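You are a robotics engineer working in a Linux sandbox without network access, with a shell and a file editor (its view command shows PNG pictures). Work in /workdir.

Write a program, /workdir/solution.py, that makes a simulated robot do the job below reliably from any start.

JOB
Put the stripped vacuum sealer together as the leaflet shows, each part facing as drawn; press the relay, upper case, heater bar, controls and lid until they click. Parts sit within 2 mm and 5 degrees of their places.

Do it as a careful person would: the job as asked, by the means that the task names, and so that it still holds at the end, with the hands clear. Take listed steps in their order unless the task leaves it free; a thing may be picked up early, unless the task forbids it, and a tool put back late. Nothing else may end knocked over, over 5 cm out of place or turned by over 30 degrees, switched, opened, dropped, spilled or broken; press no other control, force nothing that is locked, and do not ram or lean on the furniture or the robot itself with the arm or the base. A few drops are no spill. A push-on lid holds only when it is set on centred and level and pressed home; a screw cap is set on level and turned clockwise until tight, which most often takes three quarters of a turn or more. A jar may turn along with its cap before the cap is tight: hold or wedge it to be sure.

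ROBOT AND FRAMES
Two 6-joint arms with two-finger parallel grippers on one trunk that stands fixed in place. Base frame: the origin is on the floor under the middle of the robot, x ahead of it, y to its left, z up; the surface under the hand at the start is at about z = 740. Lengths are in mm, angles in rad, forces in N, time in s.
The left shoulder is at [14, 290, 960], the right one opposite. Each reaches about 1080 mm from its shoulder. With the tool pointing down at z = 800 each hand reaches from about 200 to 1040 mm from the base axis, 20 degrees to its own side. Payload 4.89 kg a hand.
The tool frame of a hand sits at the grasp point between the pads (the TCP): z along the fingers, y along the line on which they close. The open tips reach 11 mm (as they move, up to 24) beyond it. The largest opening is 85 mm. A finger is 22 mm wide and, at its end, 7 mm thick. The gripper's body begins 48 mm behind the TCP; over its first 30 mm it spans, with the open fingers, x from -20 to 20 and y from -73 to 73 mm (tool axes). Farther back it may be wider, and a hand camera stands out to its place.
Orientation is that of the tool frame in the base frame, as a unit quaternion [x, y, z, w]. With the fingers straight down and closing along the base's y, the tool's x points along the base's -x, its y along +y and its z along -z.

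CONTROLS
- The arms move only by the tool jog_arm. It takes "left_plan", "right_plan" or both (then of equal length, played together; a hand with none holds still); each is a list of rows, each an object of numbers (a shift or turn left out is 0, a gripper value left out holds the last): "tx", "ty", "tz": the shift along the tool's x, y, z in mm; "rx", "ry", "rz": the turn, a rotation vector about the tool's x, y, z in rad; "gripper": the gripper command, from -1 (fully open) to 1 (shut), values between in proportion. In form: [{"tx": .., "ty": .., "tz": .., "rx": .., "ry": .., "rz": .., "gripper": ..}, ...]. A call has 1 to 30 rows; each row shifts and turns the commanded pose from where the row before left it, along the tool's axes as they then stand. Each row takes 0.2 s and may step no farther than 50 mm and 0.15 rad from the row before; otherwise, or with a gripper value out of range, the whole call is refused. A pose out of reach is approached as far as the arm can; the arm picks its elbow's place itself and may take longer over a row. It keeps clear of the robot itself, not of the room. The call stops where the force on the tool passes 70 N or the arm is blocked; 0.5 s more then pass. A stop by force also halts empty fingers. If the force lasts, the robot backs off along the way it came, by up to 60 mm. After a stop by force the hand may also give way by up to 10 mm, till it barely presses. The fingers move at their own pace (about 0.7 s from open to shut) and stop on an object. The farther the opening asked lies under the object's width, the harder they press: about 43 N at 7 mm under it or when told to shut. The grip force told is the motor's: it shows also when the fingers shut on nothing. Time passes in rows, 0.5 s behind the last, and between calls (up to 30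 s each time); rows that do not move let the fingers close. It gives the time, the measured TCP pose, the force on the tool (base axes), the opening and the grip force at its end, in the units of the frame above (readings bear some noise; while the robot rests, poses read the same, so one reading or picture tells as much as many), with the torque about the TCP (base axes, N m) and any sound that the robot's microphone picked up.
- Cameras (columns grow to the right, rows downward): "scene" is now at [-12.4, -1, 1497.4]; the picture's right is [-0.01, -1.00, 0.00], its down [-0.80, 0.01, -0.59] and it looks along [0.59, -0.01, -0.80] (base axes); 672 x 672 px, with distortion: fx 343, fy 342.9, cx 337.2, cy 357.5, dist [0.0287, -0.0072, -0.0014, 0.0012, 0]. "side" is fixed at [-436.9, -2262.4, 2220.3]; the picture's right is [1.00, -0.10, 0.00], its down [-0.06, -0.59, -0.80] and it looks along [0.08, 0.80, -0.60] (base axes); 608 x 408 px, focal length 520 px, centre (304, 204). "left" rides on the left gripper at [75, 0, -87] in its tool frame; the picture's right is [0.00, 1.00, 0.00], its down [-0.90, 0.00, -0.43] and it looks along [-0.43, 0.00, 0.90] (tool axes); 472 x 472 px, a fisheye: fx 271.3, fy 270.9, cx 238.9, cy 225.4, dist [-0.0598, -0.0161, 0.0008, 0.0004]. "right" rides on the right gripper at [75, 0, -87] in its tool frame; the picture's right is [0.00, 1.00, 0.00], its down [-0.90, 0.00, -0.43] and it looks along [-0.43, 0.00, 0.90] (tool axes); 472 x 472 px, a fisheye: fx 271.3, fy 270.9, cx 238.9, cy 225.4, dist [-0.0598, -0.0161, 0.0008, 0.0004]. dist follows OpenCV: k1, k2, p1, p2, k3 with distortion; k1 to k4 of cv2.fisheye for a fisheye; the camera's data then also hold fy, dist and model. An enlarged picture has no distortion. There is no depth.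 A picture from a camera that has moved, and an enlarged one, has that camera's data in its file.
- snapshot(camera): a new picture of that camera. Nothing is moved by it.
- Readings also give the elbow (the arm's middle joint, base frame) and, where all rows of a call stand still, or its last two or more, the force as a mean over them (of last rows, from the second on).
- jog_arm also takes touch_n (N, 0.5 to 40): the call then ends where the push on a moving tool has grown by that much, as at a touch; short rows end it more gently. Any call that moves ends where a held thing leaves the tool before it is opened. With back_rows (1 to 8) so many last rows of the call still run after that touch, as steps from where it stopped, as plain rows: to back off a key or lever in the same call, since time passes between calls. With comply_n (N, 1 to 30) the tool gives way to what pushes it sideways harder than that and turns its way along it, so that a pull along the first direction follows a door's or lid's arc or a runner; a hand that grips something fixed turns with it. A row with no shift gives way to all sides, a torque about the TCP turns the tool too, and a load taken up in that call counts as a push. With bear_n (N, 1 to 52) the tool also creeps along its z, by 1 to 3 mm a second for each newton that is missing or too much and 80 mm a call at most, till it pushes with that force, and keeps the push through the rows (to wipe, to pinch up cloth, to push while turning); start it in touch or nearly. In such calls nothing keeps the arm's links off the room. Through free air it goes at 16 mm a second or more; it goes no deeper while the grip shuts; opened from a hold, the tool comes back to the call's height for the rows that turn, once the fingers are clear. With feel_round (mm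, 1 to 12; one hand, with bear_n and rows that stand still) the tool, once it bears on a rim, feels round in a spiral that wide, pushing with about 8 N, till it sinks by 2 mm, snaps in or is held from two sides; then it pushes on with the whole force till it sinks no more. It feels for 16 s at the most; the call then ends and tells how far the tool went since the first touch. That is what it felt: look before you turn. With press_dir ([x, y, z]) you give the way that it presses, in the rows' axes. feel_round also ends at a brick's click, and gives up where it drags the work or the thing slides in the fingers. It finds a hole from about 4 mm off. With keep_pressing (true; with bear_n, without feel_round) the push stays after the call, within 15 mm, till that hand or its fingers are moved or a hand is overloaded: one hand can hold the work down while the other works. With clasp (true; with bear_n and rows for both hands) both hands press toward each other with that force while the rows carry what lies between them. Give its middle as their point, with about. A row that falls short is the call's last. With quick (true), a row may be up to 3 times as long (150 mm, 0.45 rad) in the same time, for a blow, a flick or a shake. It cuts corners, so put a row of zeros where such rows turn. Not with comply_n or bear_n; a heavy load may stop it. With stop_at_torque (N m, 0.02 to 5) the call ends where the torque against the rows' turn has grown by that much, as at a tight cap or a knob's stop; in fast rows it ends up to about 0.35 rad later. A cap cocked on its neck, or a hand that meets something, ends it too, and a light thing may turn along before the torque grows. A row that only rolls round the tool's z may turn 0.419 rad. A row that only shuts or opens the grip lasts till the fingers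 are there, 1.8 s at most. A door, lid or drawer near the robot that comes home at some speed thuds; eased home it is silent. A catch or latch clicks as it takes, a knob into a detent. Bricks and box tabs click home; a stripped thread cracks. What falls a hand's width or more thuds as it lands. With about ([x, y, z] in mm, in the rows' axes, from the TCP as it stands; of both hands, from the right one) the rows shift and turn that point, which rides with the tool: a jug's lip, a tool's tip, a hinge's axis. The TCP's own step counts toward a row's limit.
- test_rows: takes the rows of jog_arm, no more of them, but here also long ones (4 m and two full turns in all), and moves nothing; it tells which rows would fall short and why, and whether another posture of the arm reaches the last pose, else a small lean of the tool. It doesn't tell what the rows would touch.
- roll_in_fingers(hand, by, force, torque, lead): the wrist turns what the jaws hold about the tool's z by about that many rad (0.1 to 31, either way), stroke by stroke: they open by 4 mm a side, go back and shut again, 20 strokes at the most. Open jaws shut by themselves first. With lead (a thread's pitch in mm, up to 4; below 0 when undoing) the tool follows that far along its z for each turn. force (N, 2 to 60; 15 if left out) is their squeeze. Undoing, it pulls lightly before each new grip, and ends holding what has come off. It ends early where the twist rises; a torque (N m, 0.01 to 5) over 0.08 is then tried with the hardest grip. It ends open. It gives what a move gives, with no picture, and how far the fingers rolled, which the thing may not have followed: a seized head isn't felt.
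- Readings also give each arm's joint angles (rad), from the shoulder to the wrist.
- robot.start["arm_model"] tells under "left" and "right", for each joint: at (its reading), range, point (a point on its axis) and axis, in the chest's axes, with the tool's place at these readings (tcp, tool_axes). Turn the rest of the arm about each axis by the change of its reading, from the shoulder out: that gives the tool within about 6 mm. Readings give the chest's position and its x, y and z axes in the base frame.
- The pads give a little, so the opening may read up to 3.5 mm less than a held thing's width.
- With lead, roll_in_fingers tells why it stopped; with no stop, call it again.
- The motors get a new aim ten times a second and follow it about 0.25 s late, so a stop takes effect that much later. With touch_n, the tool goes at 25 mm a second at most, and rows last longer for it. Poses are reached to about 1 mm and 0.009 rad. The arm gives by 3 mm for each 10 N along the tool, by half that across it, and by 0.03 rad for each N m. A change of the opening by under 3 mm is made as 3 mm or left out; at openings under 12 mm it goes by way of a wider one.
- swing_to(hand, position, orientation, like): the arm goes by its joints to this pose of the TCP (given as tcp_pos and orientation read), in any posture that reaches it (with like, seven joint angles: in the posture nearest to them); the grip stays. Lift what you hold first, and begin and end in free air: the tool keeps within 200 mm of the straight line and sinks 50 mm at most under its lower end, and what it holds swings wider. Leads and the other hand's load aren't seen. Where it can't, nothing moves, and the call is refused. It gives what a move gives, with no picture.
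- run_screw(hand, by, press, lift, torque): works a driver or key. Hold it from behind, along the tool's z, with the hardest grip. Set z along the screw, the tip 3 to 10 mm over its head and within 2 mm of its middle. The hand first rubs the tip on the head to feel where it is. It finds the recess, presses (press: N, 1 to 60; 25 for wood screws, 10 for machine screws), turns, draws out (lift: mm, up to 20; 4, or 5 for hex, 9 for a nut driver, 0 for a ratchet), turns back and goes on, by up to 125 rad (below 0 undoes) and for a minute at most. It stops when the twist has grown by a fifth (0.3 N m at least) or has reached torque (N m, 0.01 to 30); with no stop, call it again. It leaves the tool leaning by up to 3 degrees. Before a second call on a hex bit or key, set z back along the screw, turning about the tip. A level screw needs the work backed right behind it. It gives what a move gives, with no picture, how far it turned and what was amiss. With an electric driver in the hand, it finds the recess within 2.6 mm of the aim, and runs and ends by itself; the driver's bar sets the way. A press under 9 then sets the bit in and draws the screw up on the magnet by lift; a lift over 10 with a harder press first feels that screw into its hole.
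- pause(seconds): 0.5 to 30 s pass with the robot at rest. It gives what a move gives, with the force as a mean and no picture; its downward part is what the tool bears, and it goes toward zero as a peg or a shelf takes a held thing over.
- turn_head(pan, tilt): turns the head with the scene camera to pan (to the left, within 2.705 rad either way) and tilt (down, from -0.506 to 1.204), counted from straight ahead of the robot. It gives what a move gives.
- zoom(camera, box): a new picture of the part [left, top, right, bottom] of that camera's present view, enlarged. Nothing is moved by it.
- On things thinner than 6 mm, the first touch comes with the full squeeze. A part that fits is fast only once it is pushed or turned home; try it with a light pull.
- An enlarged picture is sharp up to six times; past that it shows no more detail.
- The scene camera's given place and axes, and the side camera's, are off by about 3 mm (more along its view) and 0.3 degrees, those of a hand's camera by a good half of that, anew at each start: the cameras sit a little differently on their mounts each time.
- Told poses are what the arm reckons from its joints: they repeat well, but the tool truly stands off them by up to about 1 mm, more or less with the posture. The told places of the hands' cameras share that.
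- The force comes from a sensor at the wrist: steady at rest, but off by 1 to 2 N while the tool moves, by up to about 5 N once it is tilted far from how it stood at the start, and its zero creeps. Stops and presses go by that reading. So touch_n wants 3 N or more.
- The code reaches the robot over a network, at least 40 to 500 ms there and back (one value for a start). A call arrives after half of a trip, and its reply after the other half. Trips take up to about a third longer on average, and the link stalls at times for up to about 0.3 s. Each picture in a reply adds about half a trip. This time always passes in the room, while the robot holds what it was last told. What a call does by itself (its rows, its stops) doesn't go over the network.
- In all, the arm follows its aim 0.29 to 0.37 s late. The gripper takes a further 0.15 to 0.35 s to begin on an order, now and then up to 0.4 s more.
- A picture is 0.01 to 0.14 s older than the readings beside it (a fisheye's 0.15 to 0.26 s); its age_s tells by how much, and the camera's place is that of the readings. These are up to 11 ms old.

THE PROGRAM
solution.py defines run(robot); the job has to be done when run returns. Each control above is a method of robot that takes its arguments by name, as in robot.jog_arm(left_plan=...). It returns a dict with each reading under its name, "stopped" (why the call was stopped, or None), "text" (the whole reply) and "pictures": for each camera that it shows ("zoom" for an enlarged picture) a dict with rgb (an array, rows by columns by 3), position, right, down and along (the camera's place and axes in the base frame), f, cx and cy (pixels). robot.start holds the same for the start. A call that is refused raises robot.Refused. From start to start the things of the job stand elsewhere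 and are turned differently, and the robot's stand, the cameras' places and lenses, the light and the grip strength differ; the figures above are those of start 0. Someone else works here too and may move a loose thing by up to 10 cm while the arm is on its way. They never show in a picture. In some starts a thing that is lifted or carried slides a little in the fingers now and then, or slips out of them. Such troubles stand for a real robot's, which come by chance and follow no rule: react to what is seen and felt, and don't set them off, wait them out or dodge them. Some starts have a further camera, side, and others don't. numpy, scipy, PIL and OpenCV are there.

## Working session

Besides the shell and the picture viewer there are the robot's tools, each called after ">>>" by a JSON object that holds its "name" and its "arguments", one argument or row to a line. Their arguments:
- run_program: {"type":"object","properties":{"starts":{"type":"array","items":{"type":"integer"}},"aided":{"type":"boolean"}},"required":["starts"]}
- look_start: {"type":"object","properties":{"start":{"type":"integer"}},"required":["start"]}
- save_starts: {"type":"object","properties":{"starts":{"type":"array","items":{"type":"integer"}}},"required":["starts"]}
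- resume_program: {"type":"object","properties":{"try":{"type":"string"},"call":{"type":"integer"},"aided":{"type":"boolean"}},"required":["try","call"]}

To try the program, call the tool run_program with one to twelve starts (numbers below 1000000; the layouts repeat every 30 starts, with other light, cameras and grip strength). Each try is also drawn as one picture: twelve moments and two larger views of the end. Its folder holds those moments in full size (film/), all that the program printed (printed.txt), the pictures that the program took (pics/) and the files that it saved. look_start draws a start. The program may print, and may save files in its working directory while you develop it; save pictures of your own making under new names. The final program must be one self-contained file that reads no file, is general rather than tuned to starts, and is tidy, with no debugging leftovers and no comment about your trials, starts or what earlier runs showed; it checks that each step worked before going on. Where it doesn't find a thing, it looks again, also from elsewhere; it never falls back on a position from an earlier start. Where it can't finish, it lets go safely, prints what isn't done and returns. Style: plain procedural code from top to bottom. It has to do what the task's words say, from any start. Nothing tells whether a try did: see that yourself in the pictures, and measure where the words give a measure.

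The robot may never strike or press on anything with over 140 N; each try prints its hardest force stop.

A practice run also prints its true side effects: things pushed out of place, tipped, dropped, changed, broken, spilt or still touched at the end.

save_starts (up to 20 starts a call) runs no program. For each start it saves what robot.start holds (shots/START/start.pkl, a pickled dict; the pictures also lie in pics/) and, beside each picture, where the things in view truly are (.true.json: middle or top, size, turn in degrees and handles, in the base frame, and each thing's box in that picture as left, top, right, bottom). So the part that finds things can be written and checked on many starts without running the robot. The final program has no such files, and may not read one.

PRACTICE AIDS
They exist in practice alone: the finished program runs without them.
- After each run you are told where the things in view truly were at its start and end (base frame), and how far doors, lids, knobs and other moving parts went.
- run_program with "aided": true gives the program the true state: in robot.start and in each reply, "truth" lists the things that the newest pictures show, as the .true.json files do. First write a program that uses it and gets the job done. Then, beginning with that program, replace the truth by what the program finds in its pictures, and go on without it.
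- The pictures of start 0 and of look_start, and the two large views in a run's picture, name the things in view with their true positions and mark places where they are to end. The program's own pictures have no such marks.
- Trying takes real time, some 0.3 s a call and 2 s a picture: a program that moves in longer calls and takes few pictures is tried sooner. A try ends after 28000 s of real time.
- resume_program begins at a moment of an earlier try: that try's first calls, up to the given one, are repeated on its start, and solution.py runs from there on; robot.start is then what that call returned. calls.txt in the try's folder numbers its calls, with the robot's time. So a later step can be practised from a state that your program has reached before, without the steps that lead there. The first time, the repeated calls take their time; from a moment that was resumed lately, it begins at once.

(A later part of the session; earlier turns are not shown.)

>>> {"name": "run_program", "arguments": {
  "starts": [9,0],
  "aided": true
}}

```text
start 9: the program ran to its end; ended at 475 s after 205 calls; force stops 1, the hardest at 83 N; side effects: none; picture: runs/019_start9/film.png
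truly, at the start (base frame, mm): lower case middle [543.0, 89.0, 754.0], turned -92.0 degrees; transformer middle [595.0, -292.0, 759.0], turned -102.0 degrees; small pump middle [738.0, -255.0, 757.0], turned 79.0 degrees; air valve middle [305.0, -199.0, 757.0], turned 180.0 degrees; air filter middle [510.0, -130.0, 750.0], turned -36.0 degrees; air pipe middle [543.0, -216.0, 748.0], turned -32.0 degrees; control board middle [636.0, -104.0, 748.0], turned -171.0 degrees; drip tray middle [559.0, 496.0, 747.0], turned 34.0 degrees; oblong gasket middle [550.0, 399.0, 746.0], turned -3.0 degrees; relay middle [649.0, -316.0, 747.0], turned -91.0 degrees; upper case middle [701.0, 79.0, 766.0], turned -91.0 degrees; heater bar middle [608.0, 594.0, 746.0], turned -173.0 degrees; lid catch middle [737.0, -124.0, 746.0], turned 36.0 degrees; lid catch middle [641.0, -162.0, 746.0], turned 164.0 degrees; green key top middle [376.0, -91.0, 747.0], turned -50.0 degrees; orange key top middle [725.0, -175.0, 747.0], turned -99.0 degrees
truly, at the end (base frame, mm): lower case middle [308.0, -23.0, 760.0], turned -179.0 degrees; transformer middle [595.0, -292.0, 759.0], turned -102.0 degrees; small pump middle [738.0, -255.0, 757.0], turned 79.0 degrees; air valve middle [444.0, 150.0, 757.0], turned -21.0 degrees; air filter middle [510.0, -130.0, 750.0], turned -36.0 degrees; air pipe middle [543.0, -216.0, 748.0], turned -32.0 degrees; control board middle [636.0, -104.0, 748.0], turned -171.0 degrees; drip tray middle [559.0, 496.0, 747.0], turned 34.0 degrees; oblong gasket middle [550.0, 399.0, 746.0], turned -3.0 degrees; relay middle [649.0, -316.0, 747.0], turned -91.0 degrees; upper case middle [701.0, 79.0, 766.0], turned -91.0 degrees; heater bar middle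 [608.0, 594.0, 746.0], turned -173.0 degrees; lid catch middle [737.0, -124.0, 746.0], turned 36.0 degrees; lid catch middle [641.0, -162.0, 746.0], turned 164.0 degrees; green key top middle [382.0, -93.0, 748.0], turned -58.0 degrees; orange key top middle [725.0, -175.0, 747.0], turned -99.0 degrees
Not fitted: valve, pump, transformer, pipe, filter, relay, board, upper case, tray, heater, gasket, knob, catch, catch, blue key, orange key, green key, display, lid

start 0: the program ran to its end; ended at 799 s after 269 calls; force stops 0; side effects: none; picture: runs/019_start0/film.png
truly, at the start (base frame, mm): lower case middle [542.0, -50.0, 754.0], turned -173.0 degrees; transformer middle [463.0, -365.0, 759.0], turned -179.0 degrees; small pump middle [618.0, -453.0, 757.0], turned -41.0 degrees; air valve middle [508.0, -288.0, 757.0], turned -26.0 degrees; air filter middle [579.0, -276.0, 750.0], turned 5.0 degrees; air pipe middle [823.0, -459.0, 748.0], turned 33.0 degrees; control board middle [760.0, -324.0, 748.0], turned -89.0 degrees; drip tray middle [644.0, 440.0, 747.0], turned 27.0 degrees; oblong gasket middle [779.0, 247.0, 746.0], turned 173.0 degrees; relay middle [700.0, -324.0, 747.0], turned 82.0 degrees; upper case middle [796.0, -44.0, 766.0], turned -89.0 degrees; heater bar middle [632.0, 316.0, 746.0], turned -6.0 degrees; lid catch middle [665.0, -286.0, 746.0], turned 93.0 degrees; lid catch middle [745.0, -414.0, 746.0], turned 51.0 degrees; green key top middle [894.0, -340.0, 747.0], turned 78.0 degrees; orange key top middle [886.0, -403.0, 747.0], turned 154.0 degrees
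truly, at the end (base frame, mm): lower case middle [542.0, -57.0, 754.0], turned -174.0 degrees; transformer middle [463.0, -365.0, 759.0], turned -179.0 degrees; small pump middle [446.0, 350.0, 782.0], turned 153.0 degrees; air valve middle [457.0, -106.0, 763.0], turned -174.0 degrees; air filter middle [579.0, -276.0, 750.0], turned 5.0 degrees; air pipe middle [823.0, -459.0, 748.0], turned 33.0 degrees; control board middle [760.0, -324.0, 748.0], turned -89.0 degrees; drip tray middle [644.0, 440.0, 747.0], turned 27.0 degrees; oblong gasket middle [779.0, 247.0, 746.0], turned 173.0 degrees; relay middle [700.0, -324.0, 747.0], turned 82.0 degrees; upper case middle [797.0, -44.0, 766.0], turned -89.0 degrees; heater bar middle [632.0, 316.0, 746.0], turned -6.0 degrees; lid catch middle [665.0, -286.0, 746.0], turned 93.0 degrees; lid catch middle [745.0, -414.0, 746.0], turned 51.0 degrees; green key top middle [894.0, -340.0, 747.0], turned 78.0 degrees; orange key top middle [886.0, -403.0, 747.0], turned 154.0 degrees
Not fitted: pump, transformer, pipe, filter, relay, board, upper case, tray, heater, gasket, knob, catch, catch, blue key, orange key, green key, display, lid
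```

```bash
cd /workdir && cat > dev/sd.sh <<'E'
python3 /workdir/dev/s.py $1 | sed -E 's/ [lhcC][0-9]{2}//g; s/ !dropped!//; s/; trying again//g; s/ at \[[^]]*\]//; s/!the [a-z]* (key |case )?(is not where it was seen)!/!gone!/g; s/ heard//g' | cut -c1-${2:-700}
E
bash dev/sd.sh 019
```

```text
# 019_start0
 SURVEY
valve@18: s39 s85 T !DROP case! s39 SURVEY s37 Plf47 s37 Plf47 T Plt0 s56 Plt2 T s68 T >10.4 >0.0 [-0.4]
pump@95: Prf48 s41 Prf44 T s51 T !DROP case! s26 SURVEY s35 Prt143 s25 Prf41 !the pump was not between the fingers! s44 !the pump lies elsewhere! Plf46 s24 Plf46 !the pump was not between the fingers! s26 SURVEY s37 Prf48 s19 Prs135 !the right hand did not reach its aim! Pls145 s15 Pls17 T >11.2 >0.6 [-7.1] !the pump is not in its seat! s16 SURVEY no  pump s22 !the pump lies elsewhere! s30 Prf44 s14 Prf42 !the pump was not between the fingers! s17 SURVEY s41 Plf44 s15 !the pump lies elsewhere! Plf87 s15 Plf51 T Plt0 s44 Plt0 T
end 573 s real, 269 calls, 65 views
# 019_start9
 SURVEY
valve@18: s55 s88 T !DROP case! s44 SURVEY s52 Plf47 s52 Plf130 !the left hand was stopped on its way! Prf141 s50 Prf105 !the valve was not between the fingers! s60 Plf89 s52 Plf91 !the valve was not between the fingers! s38 SURVEY s54 Prf53 s59 Prf57 T !the right hand was stopped on its way! Plt2 s02 !gone! s61 SURVEY s36 Prt2 s57 Prt2 T Plf40 s63 Plf40 T Plf40 s71 Plf40 T Plf40 s78 Plf40 T Plf40 s78 Plf40 T Plf40 s72 Plf40 T
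end 290 s real, 205 calls, 48 views
```

```bash
cd /workdir; sed -n '/DROP/,$p' runs/019_start9/log.txt | grep -E 'sightings v.*\|.*\]|plan|HITCH|touch_n.: 4|stopped|TOUCH|/[1-9][0-9] *$' | grep -v '^ survey' | sed -E "s/\['([0-9.]+)', '([0-9.]+)'[^]]*\]/\1 \2/; s/; the commanded.*//" | cut -c1-190 | head -42; echo; sed -n '/== pump/,$p' runs/019_start0/log.txt | sed -n '/DROP/,$p' | grep -E 'sightings v.*\|.*\]|plan|HITCH|touch_n.: 4' | sed -E "s/\['([0-9.]+)', '([0-9.]+)'[^]]*\]/\1 \2/" | cut -c1-170 | head -50
```

```text
 HITCH DROP case at [564. 200. 820.]
   #35 t82 r n1  -> [564.3 200.3 880.3] y96.9 t-11.8 F[0.6, -0.3, 0.7] w0.0/27 
 HITCH dropped
   #36 t83 r n1  -> [564.4 200.4 890.5] y96.9 t-11.8 F[0.6, -1.1, 0.3] w0.0/26 
     sightings v11 0.44 0.38 [601.1 241.5 751.1 | 178.7 90.0 0.0] [([579.0, 238.0, 751.0], -178.0, 90)]
  plan 47.3 left 35.0 49.0 fetch
     sightings v15 0.52 0.50 [596.6 238.8 751.1 | 179.0 90.0 0.0] [([579.0, 238.0, 751.0], -178.0, 90)]
  plan 130.2 left 18.2 25.2 fetch
   #55 t126 l n12 {'touch_n': 8} -> [589.1 238.9 786.4] y1.2 t23.0 F[0.8, -0.8, 0.4] w24.8/0 TOUCH 11 
 HITCH the left hand was stopped on its way
  plan 140.7 right 18.2 25.2 fetch
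     sightings v16 0.50 0.49 [596.4 238.2 751.1 | 178.8 90.0 0.0] [([579.0, 238.0, 751.0], -178.0, 90)]
  plan 105.1 right 18.2 25.2 fetch
   #63 t149 r n9 {'touch_n': 4} -> [579.2 238.7 783.6] y1.0 t-0.2 F[-0.4, -0.6, 1.3] w25.2/0 TOUCH 4 (
   #64 t151 r n1  -> [579.1 238.9 785.8] y1.1 t-0.2 F[-1.2, -1.3, 6.7] w0.0/29 
 HITCH the valve was not between the fingers
     sightings v17 0.60 0.57 [597.2 237.8 751.1 | 178.3 90.0 0.0] [([579.0, 238.0, 751.0], -179.0, 90)]
  plan 89.4 left 18.2 25.2 fetch
     sightings v18 0.52 0.49 [596.8 237.7 751.1 | 179.1 90.0 0.0] [([579.0, 238.0, 751.0], -179.0, 90)]
  plan 90.8 left 18.2 25.2 fetch
   #74 t177 l n8 {'touch_n': 4} -> [579.  237.2 783. ] y1.0 t0.2 F[-0.1, -0.3, 0.7] w24.8/0 TOUCH 4 (
   #75 t179 l n1  -> [579.2 237.2 786. ] y0.9 t0.0 F[-2.0, 0.5, 8.3] w0.0/28 
 HITCH the valve was not between the fingers
     sightings v19 0.38 0.30 [598.4 237.6 751.1 | -177.4 90.0 0.0] [([579.0, 233.0, 751.0], 178.0, 90)]
  plan 53.3 right 18.2 32.2 fetch
     sightings v23 0.59 0.56 [596.5 231.7 751.1 | -178.1 90.0 0.0] [([579.0, 233.0, 751.0], 178.0, 90)]
  plan 56.6 right 18.2 32.2 fetch
   #97 t229 r n8 {'touch_n': 4} -> [579.1 232.8 774.8] y178.1 t0.2 F[-0.3, -0.1, 0.7] w31.9/0 
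   #98 t234 r n1  -> [579.1 232.7 775.1] y178.1 t0.2 F[-0.5, -0.8, 1.0] w20.8/39 
   #100 t237 r n7  -> [578.8 233.  834.2] y177.9 t0.3 F[0.0, -0.2, -2.6] w20.8/38 
  held [18.6 -0.8 22.1 | 0.2 -89.3 0.1] vs plan [0.8 -0.9 -2.9 | 0.0 0.7 0.3]
   #101 t241 r n25  -> [441.5 -39.6 837.1] y86.3 t0.2 F[-1.7, 0.6, 0.2] w30.0/0 stops so far: 1, the hardest at 83 N | stopped in row 16 (right hand): the force on the tool passed its limit 
 HITCH the right hand was stopped on its way
   #105 t252 r n27 {'touch_n': 4} -> [369.8  26.3 782.9] y25.5 t-0.1 F[-0.4, -0.7, 1.3] w22.5/0 stops so far: 1, the hardest at 83 N | TOUCH 7 (
  plan 1.9 left 18.2 32.2 turn
     sightings v25 0.02 0.02 [324.8 -17.3 740.0 | -0.0 0.0 169.7] [([599.0, -56.0, 749.0], 10.0, 90)]
 HITCH the valve is not where it was seen
     sightings v26 0.61 0.52 [599.0 -39.5 749.1 | 90.0 -0.0 10.0] [([599.0, -56.0, 749.0], 10.0, 90)]
  plan 2.3 right 22.2 36.2 turn
     sightings v30 0.57 0.41 [596.5 -39.6 749.1 | 90.0 0.0 9.7] [([599.0, -56.0, 749.0], 10.0, 90)]
  plan 2.3 right 22.2 36.2 turn
  held [-12.2 -0.1 31.5 | -125.9 -0.0 -90.0] vs plan [-0.1 -0.2 0.5 | -0.0 0.4 -0.0]

 HITCH DROP case at [654. -55. 837.]
 HITCH dropped
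     sightings v31 0.26 0.26 [726.9 -123.4 754.0 | -90.0 0.0 77.1] [([707.0, -122.0, 754.0], -108.0, 151)]
  plan 143.0 right 29.7 36.7 turn
     sightings v35 0.25 0.17 [688.4 -119.0 767.7 | 87.4 -14.3 73.1] [([707.0, -122.0, 754.0], -108.0, 151)]
  plan 41.0 right 29.7 43.7 fetch
   #140 t365 r n7 {'touch_n': 4} -> [ 703.3 -123.7  793.1] y72.8 t-0.2 F[-0.1, -0.1, -0.9] w44.0/0 
 HITCH the pump was not between the fingers
     sightings v36 0.44 0.41 [709.5 -123.8 771.1 | -98.0 14.6 67.5] [([705.0, -122.0, 754.0], -109.0, 151)]
 HITCH the pump lies elsewhere
  plan 45.8 left 29.7 43.7 fetch
     sightings v37 0.24 0.20 [688.0 -118.0 763.1 | 87.8 13.6 64.0] [([705.0, -122.0, 754.0], -109.0, 151)]
  plan 46.2 left 29.7 43.7 fetch
   #153 t416 l n7 {'touch_n': 4} -> [ 701.5 -125.1  787.5] y-115.4 t-0.5 F[0.4, -0.4, -0.2] w44.0/0 
 HITCH the pump was not between the fingers
     sightings v38 0.26 0.26 [698.2 -113.2 758.6 | -101.6 -2.1 -117.5] [([703.0, -120.0, 756.0], -116.0, 128)]
  plan 48.1 right 29.7 43.7 fetch
     sightings v42 0.19 0.18 [700.0 -122.9 740.0 | 0.0 -0.0 72.8] [([703.0, -120.0, 756.0], -116.0, 128)]
  plan 135.3 right 27.6 34.6 seat
 HITCH the right hand did not reach its aim
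  plan 144.8 left 27.6 34.6 seat
     sightings v44 0.15 0.15 [687.9 -113.5 754.0 | -90.0 0.0 -109.5] [([702.0, -120.0, 756.0], -117.0, 127)]
  plan 17.0 left 27.6 41.6 seat
  held [-21.9 -0.3 41.9 | 180.0 -0.1 0.2] vs plan [0.1 -0.2 1.2 | -0.0 -0.1 0.2]
 HITCH the pump is not in its seat
     sightings v49 0.16 0.16 [551.8 -83.3 754.0 | -90.0 0.0 -164.5] [([547.0, -93.0, 760.0], -172.0, 90)]
     sightings v50 0.22 0.21 [545.6 -84.2 754.0 | -90.0 -0.0 -173.3] [([547.0, -93.0, 760.0], -172.0, 90)]
 HITCH the pump lies elsewhere
  plan 43.8 right 29.7 43.7 fetch
     sightings v54 0.14 0.13 [546.3 -82.9 754.0 | -90.0 -0.0 -175.2] [([547.0, -93.0, 760.0], -172.0, 90)]
  plan 42.4 right 29.7 43.7 fetch
   #223 t654 r n7 {'touch_n': 4} -> [548.  -97.8 777.9] y4.9 t-0.2 F[0.3, -0.5, -0.8] w44.3/0 
 HITCH the pump was not between the fingers
     sightings v55 0.17 0.17 [545.7 -84.4 760.1 | -89.5 0.9 -170.5] [([547.0, -95.0, 760.0], -174.0, 90)]
  plan 44.3 left 27.6 41.6 fetch
     sightings v59 0.15 0.14 [545.1 -82.4 754.0 | -90.0 -0.0 -176.9] [([547.0, -95.0, 760.0], -174.0, 90)]
 HITCH the pump lies elsewhere
  plan 87.4 left 29.7 43.7 fetch
     sightings v60 0.15 0.14 [547.3 -84.5 759.9 | -95.4 2.6 -177.8] [([547.0, -95.0, 760.0], -174.0, 90)]
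  plan 51.4 left 29.7 43.7 fetch
   #248 t746 l n8 {'touch_n': 4} -> [547.7 -99.4 781.9] y2.6 t0.1 F[0.5, -1.2, -0.6] w43.7/0 
  held [1.6 15.0 21.3 | 90.0 0.7 -0.4] vs plan [1.2 0.1 -3.3 | 0.0 0.7 -0.4]
   #254 t761 l n27 {'touch_n': 4} -> [423.  151.2 778.3] y-26.8 t-1.0 F[0.3, -0.5, 0.4] w29.1/42 TOUCH 13 
  plan 0.1 left 29.7 43.7 turn
     sightings v62 0.44 0.39 [428.7 163.0 754.0 | -90.0 0.0 152.3] [([421.0, 148.0, 754.0], 153.0, 90)]
  plan 0.1 left 29.7 43.7 turn
  held [0.0 14.7 17.6 | 89.3 -54.1 0.8] vs plan [0.0 -0.3 0.2 | -0.4 0.3 0.3]
   #266 t791 l n26 {'touch_n': 4} -> [438.4 341.9 796.9] y63.2 t-35.7 F[1.2, -1.4, 0.5] w29.4/35 TOUCH 16 
```

```bash
cd /workdir; ls; ls dev src runs | head -100; wc -l src/*.py
```

```text
__pycache__
dev
pics
runs
shots
solution.py
src
src_016
start0
dev:
a1.py
a2.py
ba.py
build.sh
c1.py
c2.py
c3.py
c4.py
d1.py
d2.py
d3.py
d4.py
d5.py
d6.py
drop.py
dropbuild.sh
e1.py
e2.py
e3.py
e4.py
e5.py
e6.py
ed.py
f1.py
f2.py
f3.py
f4.py
hook.py
lib.py
m1.py
m10.py
m11.py
m12.py
m2.py
m3.pkl
m3.py
m4.py
m5.py
m6.py
m7.py
m8.py
m9.py
mont.py
p1.py
q.py
r1.py
rect.py
res.py
s.py
sd.sh
t1.py
upto.py
v.py
w.py
w2.py
w3.py
w4.py
w5.py
x1.py
x2.py
xlib.py

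runs:
002_start0
003_start0
004_start0
005_start0
006_start0
007_start0
007_start1
007_start2
007_start3
007_start4
007_start5
007_start6
007_start7
007_start8
007_start9
008_start0
009_start0
010_start0
011_start0
011_start1
012_start0
012_start2
013_start0
014_start0
014_start1
014_start2
014_start3
015_start0
016_start3
016_start4
016_start5
016_start6
016_start7
016_start8
017_start0
017_start9
  331 src/a_geom.py
  108 src/b_parts.py
  242 src/c_find.py
  219 src/d_hand.py
  264 src/e_table.py
  303 src/f_pick.py
  264 src/g_seat.py
 1731 total
```

```bash
cd /workdir; cat src/a_geom.py src/b_parts.py
```

```text
from functools import lru_cache

import cv2
import numpy as np
from scipy.spatial.transform import Rotation

# ---------------------------------------------------------------- poses


def spin(vector):
    return Rotation.from_rotvec(np.asarray(vector, float)).as_matrix()


def spin_of(matrix):
    return Rotation.from_matrix(matrix[:3, :3]).as_rotvec()


def pose(place=(0, 0, 0), axes=None):
    result = np.eye(4)
    result[:3, 3] = place
    if axes is not None:
        result[:3, :3] = axes
    return result


def flat(x, y, z, yaw=0.0):
    return pose((x, y, z), spin((0, 0, yaw)))


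def carry(frame, points):
    return np.asarray(points, float) @ frame[:3, :3].T + frame[:3, 3]


def unit(vectors):
    return vectors / np.maximum(np.linalg.norm(vectors, axis=-1, keepdims=True), 1e-9)


def wrap(angle):
    return (angle + np.pi) % (2 * np.pi) - np.pi


inverse = np.linalg.inv
UP = np.array([0.0, 0, 1])

# ---------------------------------------------------------------- shapes
# A shape is a list of pieces. A piece has bounding planes (it hides what lies behind it), edges, or both.
# An edge is a row: its two ends, the normals of its two faces, and 1 where it shows as a crease.


def prism(rings, colour=None, drawn=True):
    """A convex solid through a stack of equally long, anticlockwise rings of points."""
    rings = np.asarray(rings, float)
    after = np.roll(rings, -1, 1)
    count = rings.shape[1]
    sides = unit(np.cross(after[:-1] - rings[:-1] + after[1:] - rings[1:], rings[1:] - rings[:-1]))
    axis = unit(np.cross(rings[0, 1] - rings[0, 0], rings[0, 2] - rings[0, 1]))
    caps = np.tile(axis, (1, count, 1))
    layers = np.concatenate([-caps, sides, caps])
    around = np.concatenate([rings, after, layers[:-1], layers[1:]], -1).reshape(-1, 12)
    upward = np.concatenate([rings[:-1], rings[1:], np.roll(sides, 1, 1), sides], -1).reshape(-1, 12)
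    edges = np.vstack([around, upward])
    edges = np.column_stack([edges, (edges[:, 6:9] * edges[:, 9:12]).sum(1) < 0.8])
    normals = np.vstack([sides.reshape(-1, 3), -axis, axis])
    anchors = np.vstack([rings[:-1].reshape(-1, 3), rings[0, 0], rings[-1, 0]])
    return dict(planes=np.column_stack([normals, (normals * anchors).sum(1)]), corners=rings.reshape(-1, 3),
                edges=edges if drawn else edges[:0], colour=colour)


def oblong(x, y, length, width, z, cut=0.0):
    a, b = length / 2, width / 2
    if not cut:
        return [(x + a, y - b, z), (x + a, y + b, z), (x - a, y + b, z), (x - a, y - b, z)]
    return [(x + u, y + v, z) for u, v in ((a, cut - b), (a, b - cut), (a - cut, b), (cut - a, b),
                                           (-a, b - cut), (-a, cut - b), (cut - a, -b), (a - cut, -b))]


def block(x, y, length, width, low, high, colour=None, foot=0.0, head=0.0, cut=0.0, drawn=True):
    """An upright box, with chamfers round its foot and head and on its upright edges."""
    steps = ([(low, foot)] if foot else []) + [(low + foot, 0), (high - head, 0)] + ([(high, head)] if head else [])
    return prism([oblong(x, y, length - 2 * i, width - 2 * i, z, cut) for z, i in steps], colour, drawn)


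def drum(x, y, steps, colour=None, lying=False):
    """A round solid through (height, radius) steps; a lying one has its axis along x, at (y, z) = (x, y)."""
    turns = np.arange(32) * np.pi / 16
    rings = np.array([np.column_stack([x + r * np.cos(turns), y + r * np.sin(turns), z + 0 * turns])
                      for z, r in steps])
    return prism(rings[..., [2, 0, 1]] if lying else rings, colour)


def lines(points, closed=True, normal=(0, 0, 1)):
    points = np.asarray(points, float)
    ends = np.column_stack([points, np.roll(points, -1, 0)])[:None if closed else -1]
    return dict(edges=np.column_stack([ends, np.tile([*normal, *normal, 1], (len(ends), 1))]))


def circle(x, y, z, radius):
    turns = np.arange(16) * np.pi / 8
    return lines(np.column_stack([x + radius * np.cos(turns), y + radius * np.sin(turns), z + 0 * turns]))


def slab(x, y, length, width, low, high, holes, colour=None):
    """The hiding pieces of a plate with holes (x, y, length, width) right through it."""
    cuts = sorted({y - width / 2, y + width / 2} | {h[1] + s * h[3] / 2 for h in holes for s in (-1, 1)})
    pieces = []
    for near, far in zip(cuts, cuts[1:]):
        crossed = sorted(h for h in holes if abs((near + far) / 2 - h[1]) < h[3] / 2)
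        ends = [x - length / 2] + [h[0] + s * h[2] / 2 for h in crossed for s in (-1, 1)] + [x + length / 2]
        pieces += [block((a + b) / 2, (near + far) / 2, b - a, far - near, low, high, colour, drawn=False)
                   for a, b in zip(ends[::2], ends[1::2])]
    return pieces


def recess(x, y, length, width, low, high):
    return [lines(oblong(x, y, length, width, z)) for z in (low, high)]


def hollow(x, y, length, width, inner_length, inner_width, low, high, colour=None, floor=None):
    """Four walls round a hole."""
    return ([dict(edges=block(x, y, length, width, low, high)['edges'])]
            + recess(x, y, inner_length, inner_width, low if floor is None else floor, high)
            + slab(x, y, length, width, low, high, [(x, y, inner_length, inner_width)], colour))


def moved(piece, by):
    result = dict(piece, edges=piece['edges'] + np.r_[by, by, np.zeros(7)])
    if 'planes' in piece:
        normals = piece['planes'][:, :3]
        result.update(corners=piece['corners'] + by,
                      planes=np.column_stack([normals, piece['planes'][:, 3] + normals @ by]))
    return result


def shape(pieces):
    """Join the pieces and set points along their edges; those on long edges count for less."""
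    solids = [p for p in pieces if 'planes' in p]
    edges = np.vstack([p['edges'] for p in pieces])
    lengths = np.linalg.norm(edges[:, 3:6] - edges[:, :3], axis=1)
    counts = np.maximum(np.round(lengths / np.clip(lengths / 8, 1.3, 5)), 1).astype(int)
    index = np.repeat(np.arange(len(edges)), counts)
    share = np.concatenate([(np.arange(n) + 0.5) / n for n in counts])
    rows = edges[index]
    corners = np.vstack([edges[:, :3], edges[:, 3:6]] + [p['corners'] for p in solids])
    return dict(edges=edges, index=index, share=share, solids=solids, corners=corners,
                points=rows[:, :3] + share[:, None] * (rows[:, 3:6] - rows[:, :3]),
                ways=unit(rows[:, 3:6] - rows[:, :3]), faces=rows[:, 6:12].reshape(-1, 2, 3),
                crease=rows[:, 12] > 0, weight=np.minimum(lengths / 1.3, np.sqrt(12 / lengths)).clip(0, 1)[index],
                planes=np.vstack([p['planes'] for p in solids]),
                starts=np.cumsum([0] + [len(p['planes']) for p in solids[:-1]]),
                middle=(corners.min(0) + corners.max(0)) / 2, size=np.ptp(corners, axis=0))


def box_points(middle, size, spacing):
    steps = [np.linspace(-0.5, 0.5, int(extent / spacing) + 2) for extent in size]
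    shares = np.stack(np.meshgrid(*steps), -1).reshape(-1, 3)
    return middle + size * shares[np.abs(shares).max(1) == 0.5]


def box_corners(model, frame, margin=0):
    return carry(frame, box_points(model['middle'], model['size'] + 2 * margin, 1e3))


def strike(model, origins, rays, swell=0.0):
    """How far each ray runs before it enters each solid of the model; infinite where it misses."""
    normals, offsets = model['planes'][:, :3], model['planes'][:, 3]
    rate = rays @ normals.T
    reach = (offsets + swell - origins @ normals.T) / np.where(np.abs(rate) < 1e-9, 1e-9, rate)
    enter = np.maximum(np.maximum.reduceat(np.where(rate <= -1e-9, reach, 0), model['starts'], 1), 0)
    leave = np.minimum.reduceat(np.where(rate > -1e-9, reach, 1e9), model['starts'], 1)
    return np.where(leave > enter + 0.02, enter, np.inf)


def hidden(model, frame, points, eye):
    back = inverse(frame)
    points = carry(back, points)
    return np.isfinite(strike(model, points, unit(carry(back, eye) - points), -0.05)).any(1)


def in_sight(model, frame, eye, others=(), among=True):
    """The indices of the model's edge points that an eye sees, past the other (model, frame) pairs."""
    local = carry(inverse(frame), eye)
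    facing = np.einsum('ijk,ik->ij', model['faces'], local - model['points']) > 0
    seen = np.flatnonzero(among & ((facing[:, 0] != facing[:, 1]) | (model['crease'] & facing.any(1))))
    for other, place in [(model, frame), *others]:
        seen = seen[~hidden(other, place, carry(frame, model['points'][seen]), eye)]
    return seen


# ---------------------------------------------------------------- fitting shapes to pictures
# A view holds a picture without distortion: image, f, centre and the camera's frame.

SCATTER = (np.arange(5000)[:, None] * 1.1127757 ** -np.arange(1.0, 7) + 0.5) % 1 - 0.5


def project(view, points):
    local = carry(inverse(view['frame']), points)
    return view['f'] * local[..., :2] / np.maximum(local[..., 2:], 1) + view['centre']


def sample(image, pixels):
    grid = pixels.astype(np.float32).reshape(len(pixels), -1, 2)
    found = cv2.remap(image, grid, None, cv2.INTER_LINEAR, borderMode=cv2.BORDER_REPLICATE)
    return found.reshape(pixels.shape[:-1] + image.shape[2:])


def look_up(image, pixels):
    x, y = np.moveaxis(np.clip(np.round(pixels), 0, np.array(image.shape[1::-1]) - 1).astype(int), -1, 0)
    return image[y, x]


def within(view, pixels):
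    return ((pixels > 4) & (pixels < np.array(view['image'].shape[1::-1]) - 5)).all(-1)


def edges_in(view, model, frame, others=()):
    """The visible edge points that lie within the picture: indices, places, pixels and pixel normals."""
    points = carry(frame, model['points'])
    pixels = project(view, points)
    seen = in_sight(model, frame, view['frame'][:3, 3], others, within(view, pixels))
    along = project(view, points[seen] + model['ways'][seen] @ frame[:3, :3].T) - pixels[seen]
    return seen, points[seen], pixels[seen], unit(along)[:, ::-1] * (1, -1)


def contrast(view, pixels, normals, reach):
    """How clear an edge there is, from 0 to 1, at each whole pixel across the given edge points."""
    across = np.arange(-reach - 2, reach + 3)[None, :, None, None] * normals[:, None, None]
    along = np.array([-3, -1.5, 0, 1.5, 3])[None, None, :, None] * (normals[:, ::-1] * (1, -1))[:, None, None]
    profile = sample(view['image'], pixels[:, None, None] + across + along).mean(2)
    slope = np.linalg.norm(profile[:, 2:] - profile[:, :-2], axis=-1)
    before, here, after = slope[:, :-2], slope[:, 1:-1], slope[:, 2:]
    peak = (here >= before) & (here > after)
    offset = np.arange(-reach, reach + 1) + 0.5 * (after - before) / np.maximum(2 * here - before - after, 1e-6)
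    return np.where(peak, here ** 2 / (here ** 2 + view['grain'] ** 2), 0), np.where(peak, offset, 0)


def match(view, pixels, normals, spread):
    """For each edge point, the offset of the likeliest edge in the picture and the trust in it."""
    clear, offset = contrast(view, pixels, normals, int(2.5 * spread) + 1)
    merit = clear * np.exp(-0.5 * (offset / spread) ** 2)
    best = (np.arange(len(pixels)), merit.argmax(1))
    return offset[best], merit[best]


def pull(view, points, normals, pivot):
    """How far each edge point moves across its edge, in pixels, for a shift in space and a turn about the pivot."""
    local = carry(inverse(view['frame']), points)
    slope = np.column_stack([normals, -(normals * local[:, :2]).sum(1) / local[:, 2]])
    rows = (slope * view['f'] / local[:, 2:]) @ view['frame'][:3, :3].T
    return np.column_stack([rows, np.cross(points - pivot, rows)])


def nudge(frame, pivot, step):
    turn = spin(step[3:])
    return pose(pivot + step[:3] - turn @ pivot, turn) @ frame


def camera_frame(picture):
    return pose(picture['position'], spin(spin_of(np.column_stack([picture[k] for k in ('right', 'down', 'along')]))))


def make_view(picture, frame):
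    image = cv2.GaussianBlur((picture['rgb'].astype(np.float32) + 8) ** 0.7, (0, 0), 0.8)
    slope = np.linalg.norm(cv2.blur(image[:, 2:] - image[:, :-2], (1, 7)), axis=-1)
    return dict(frame=frame, f=picture['f'], centre=np.array([picture['cx'], picture['cy']]) - 0.5,
                rgb=picture['rgb'], image=image, grain=3.5 * float(np.percentile(slope, 40)) + 0.1)


def pixel_size(view, point):
    return carry(inverse(view['frame']), point)[2] / view['f']


def fit(views, model, frame, doubt, spreads, others=(), axes=np.eye(3)):
    """Draw a pose onto the pictures' edges. Doubt is how far it may shift along and turn about the axes.
    Gives the pose and the share of its edges that the pictures bear out."""
    first, merit = frame, 0.0
    basis = np.kron(np.eye(2), axes)
    stiffness = basis @ np.diag(np.asarray(doubt, float) ** -2) @ basis.T
    for spread in spreads:
        pivot = carry(frame, model['middle'])
        normal = stiffness.copy()
        drive = stiffness @ np.r_[carry(first, model['middle']) - pivot, spin_of(first @ inverse(frame))]
        merits, weights = [], []
        for view in views:
            seen, points, pixels, normals = edges_in(view, model, frame, others)
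            if len(seen) < 4:
                continue
            size = pixel_size(view, points.mean(0))
            blur = max(spread / size, 1.1)
            offsets, trust = match(view, pixels, normals, blur)
            rows = pull(view, points, normals, pivot)
            weight = trust * model['weight'][seen] / blur ** 2
            normal += rows.T @ (rows * weight[:, None])
            drive += rows.T @ (weight * offsets)
            merits.append(trust)
            weights.append(model['weight'][seen])
        if not merits:
            return frame, 0.0
        merit = float(np.average(np.concatenate(merits), weights=np.concatenate(weights)))
        frame = nudge(frame, pivot, np.linalg.solve(normal, drive))
    return frame, merit


def scan(views, model, frame, reach, leeway, others, axes):
    """Of many poses within reach (shifts along and turns about the axes), the few whose edges match best."""
    pivot = carry(frame, model['middle'])
    steps = 2 * SCATTER * reach @ np.kron(np.eye(2), axes).T
    scores = np.zeros(len(steps))
    for view in views:
        seen, points, pixels, normals = edges_in(view, model, frame, others)
        some = slice(None, None, len(seen) // 700 + 1)
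        if len(seen) >= 4:
            offsets = np.round(pull(view, points[some], normals[some], pivot) @ steps.T).astype(int).clip(-120, 120)
            most, blur = np.abs(offsets).max() + 2, max(leeway / pixel_size(view, points.mean(0)), 0.8)
            clear = contrast(view, pixels[some], normals[some], most)[0]
            eased = np.max([np.roll(clear, k, 1) * np.exp(-0.5 * (k / blur) ** 2)
                            for k in range(-int(2.5 * blur), int(2.5 * blur) + 1)], 0)
            scores += model['weight'][seen][some] @ np.take_along_axis(eased, offsets + most, 1)
    corners, found = box_corners(model, np.eye(4)), []
    for step in steps[np.argsort(-scores * (1 - 0.02 * (SCATTER ** 2).sum(1)))[:150]]:
        tried = nudge(frame, pivot, step)
        if len(found) < 3 and all(np.abs(carry(tried - other, corners)).max() > 3 * leeway for other in found):
            found.append(tried)
    return found


def refine(views, model, frame, reach, others=(), axes=np.eye(3)):
    """The pose within reach of a given one that the views bear out best, and the share of its edges that they show."""
    reach = np.asarray(reach, float)
    doubt = np.maximum(reach, 1e-4) / 2
    return max((fit(views, model, start, doubt, (0.6, 0.45, 0.35, 0.25, 0.2, 0.15, 0.12), others, axes)
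                for start in scan(views, model, frame, reach, 0.45, others, axes)), key=lambda entry: entry[1])


# ---------------------------------------------------------------- the sealer's parts
# Each part has its origin in the middle of its foot. In a case, x runs to the right and y to the rear.

FLOOR, DECK, RIDGE = 6.0, 22.0, 42.0
POCKETS = [(-94, 40, 46, 36), (0, 40, 84, 28), (90, 40, 22, 18), (100, -25, 18, 18), (48, -25, 20, 15)]
RIDGE_HOLES = [(-30, 42, 44.8, 20.8)] + [(x, 42, 20.8, 14.8) for x in (32, 67, 102)]
DECK_HOLES = [(0, -55, 200.8, 10.8)] + [(s * x, y, a, b) for s in (-1, 1) for x, y, a, b in
                                        ((85, 7, 15, 7), (111, -30, 5.8, 12.8), (129, -30, 12.8, 24.8))]


def lower_case():
    pieces = hollow(0, 0, 280, 132, 274.4, 126.4, 0, 20, 'dark', FLOOR) + [
        block(0, 0, 280, 132, 0, FLOOR, 'dark', drawn=False)]
    for x, y, length, width in POCKETS:
        pieces += [dict(edges=block(x, y, length + 6.8, width + 6.8, FLOOR, 12)['edges']),
                   lines(oblong(x, y, length + 3, width + 3, 12)),
                   *recess(x, y, length + 0.8, width + 0.8, FLOOR, 11),
                   *slab(x, y, length + 6.8, width + 6.8, FLOOR, 11.5, [(x, y, length + 2, width + 2)],
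                         'white' if x == 48 else 'dark')]
    for s in (-1, 1):
        pieces += [drum(-52 + 42 * s, -25 + 11 * s, [(FLOOR, 4.8), (11, 4.8)], 'dark'),
                   drum(-52 + 42 * s, -25 + 11 * s, [(11, 2), (17, 2), (19, 0.6)], 'dark'),
                   drum(-52 + 42 * s, -25 - 11 * s, [(FLOOR, 3.8), (11, 3.8)], 'dark')]
        pieces += [prism([oblong(133 * s, y, a, a, z) for a, z in ((8, FLOOR), (8, 23), (3, 28))], 'dark')
                   for y in (-59, 59)]
    return pieces


def upper_case():
    outline = [(-66, 0), (-66, DECK), (15, DECK), (15, RIDGE), (66, RIDGE), (66, 0)]
    wide, narrow = (0, -21, 200.8, 36.8), (0, -21, 180.8, 16.8)
    pieces = [block(0, 0, 280, 132, 0, DECK - 8, 'white', drawn=False), lines(oblong(0, 0, 280, 132, 0)),
              drum(-97, 42, [(RIDGE, 3), (51, 3), (52, 2)], 'white')]
    pieces += [lines([(140 * s, y, z) for y, z in outline], False, (0.7 * s, 0, 0.7)) for s in (-1, 1)]
    pieces += [lines([(-140, y, z), (140, y, z)], False) for y, z in outline[1:-1]]
    pieces += [edge for hole in RIDGE_HOLES for edge in recess(*hole, RIDGE - 6, RIDGE)]
    pieces += [edge for hole in DECK_HOLES for edge in recess(*hole, DECK - 8, DECK)]
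    return (pieces + recess(*wide, DECK - 4, DECK) + recess(*narrow, DECK - 8, DECK - 4)
            + slab(0, 0, 280, 132, DECK - 8, DECK - 4, DECK_HOLES + [narrow], 'white')
            + slab(0, 0, 280, 132, DECK - 4, DECK, DECK_HOLES + [wide], 'white')
            + slab(0, 40.5, 280, 51, DECK, RIDGE, RIDGE_HOLES, 'white')
            + [block(0, 40.5, 280, 51, DECK, RIDGE - 6, 'white', drawn=False)])


def rounded(piece):
    """A piece with soft edges, of which only the outline shows."""
    return dict(piece, edges=piece['edges'] * np.r_[np.ones(12), 0])


def nipple(x, low):
    return drum(x, 0, [(low, 2.5), (34, 2.5), (35, 1.5)])


def both(make):
    return make(-1) + make(1)


def lid():
    return [rounded(block(0, 0, 233.2, 56.2, 14.2, 25.4, 'dark', 1.7, 1.7, 1.7))] + both(lambda s: [
        rounded(block(85 * s, 33, 13.4, 14, 15.4, 22.4, 'dark', 0.8, 0.8, 0.8)),
        block(85 * s, 37.3, 14, 6, 0, 16.4, 'dark', 0.8), block(111 * s, 0.5, 5, 12, 0, 14.2, 'dark', 0.8)])


def key(colour):
    top = np.array(oblong(0, 0, 19.6, 13.6, 13.8))
    return [rounded(block(0, 0, 20, 14, 0, 14, colour, 1.2, 0.5, 0.6))] + [
        lines([start, end], False, unit(np.cross(end - start, UP))) for start, end in zip(top, np.roll(top, -1, 0))]


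def gasket(squash=1.0):
    return hollow(0, 0, 199.4, 35.4 * squash, 186, 22 * squash, 0, 11.8, 'black')


SHAPES = {
    'lower case': lower_case(),
    'upper case': upper_case(),
    'valve': [block(0, 0, 22, 18, 0, 26.5, 'red', 1.2), block(0, 0, 22.2, 18.2, 11.5, 17, 'orange'), nipple(0, 26.5)],
    'pump': [block(0, 0, 84, 28, 0, 5, 'black', 1.2), block(27, 0, 30, 27.6, 5, 27, 'black', head=0.6),
             drum(0, 17.3, [(-38.6, 12.4), (12, 12.4)], 'metal', True), nipple(30, 27)],
    'transformer': [block(0, 0, 46, 36, 0, 8.5, 'black', 1.2), block(0, 0, 46, 17.6, 8.5, 38, 'dark'),
                    block(0, 0, 29.4, 35.6, 9, 33, 'yellow', 1.3, 1.3, 1.3)],
    'pipe': [drum(0, 12, [(-30, 5), (30, 5)], 'teal', True)] + both(
        lambda s: [drum(30 * s, 0, [(0, 6.5), (17, 6.5)], 'teal')]),
    'filter': [drum(0, 0, [(0, 7.8), (1.2, 9), (20, 9)], 'cream')],
    'relay': [block(0, 0, 20, 15, 0, 20, 'purple', 1.2)],
    'board': [block(0, 0, 100, 36, 0, 1.6, 'green'), block(0, 0, 24, 24, 1.6, 16, 'green')] + both(lambda s: [
        circle(42 * s, 11 * s, 1.6, 2.5), drum(30 * s, -8 * s, [(1.6, 4), (12.6, 4)], 'black'),
        block(24 * s, 8 * s, 10, 6, 1.6, 2.4, 'black')]),
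    'tray': [dict(edges=rounded(block(0, 0, 180, 16, 0, 14, None, 0.8, 0.7))['edges']),
             lines(oblong(0, 0, 174.4, 10.4, 13.4)),
             *slab(0, 0, 178.6, 14.6, 0.8, 13.5, [(0, 0, 174.8, 10.8)], 'sky'),
             block(0, 0, 178, 14, 0, 2, 'sky', drawn=False)],
    'heater': [block(0, 0, 200, 10, 0, 12, 'brown', 0.8), block(0, 0, 194, 2.8, 12, 12.1)],
    'gasket': gasket(),
    'knob': [drum(0, 0, [(0, 10.8), (1.2, 12), (14, 12)], 'metal')],
    'catch': [block(0, 0, 12, 24, 0, 18, 'grey', 1.2, 0.5, 0.5)],
    'display': [block(0, 0, 44, 20, 0, 14, 'black', 1.2), block(0, 0, 36, 14, 14, 14.1, 'wine')],
    'green key': key('green'),
    'orange key': key('orange'),
    'blue key': key('blue'),
    'lid': lid(),
}
SYMMETRY = {'lower case': 1, 'upper case': 1, 'pump': 1, 'lid': 1, 'filter': 32, 'knob': 32}
PLAIN = ('relay', 'catch', 'filter', 'knob', 'green key', 'orange key', 'blue key')  # only a chamfer marks the foot
SAME_FROM_ABOVE = PLAIN + ('pipe',)  # whether they stand on their foot or on their head
MODELS = {kind: dict(shape(pieces), kind=kind, symmetry=SYMMETRY.get(kind, 2)) for kind, pieces in SHAPES.items()}
```

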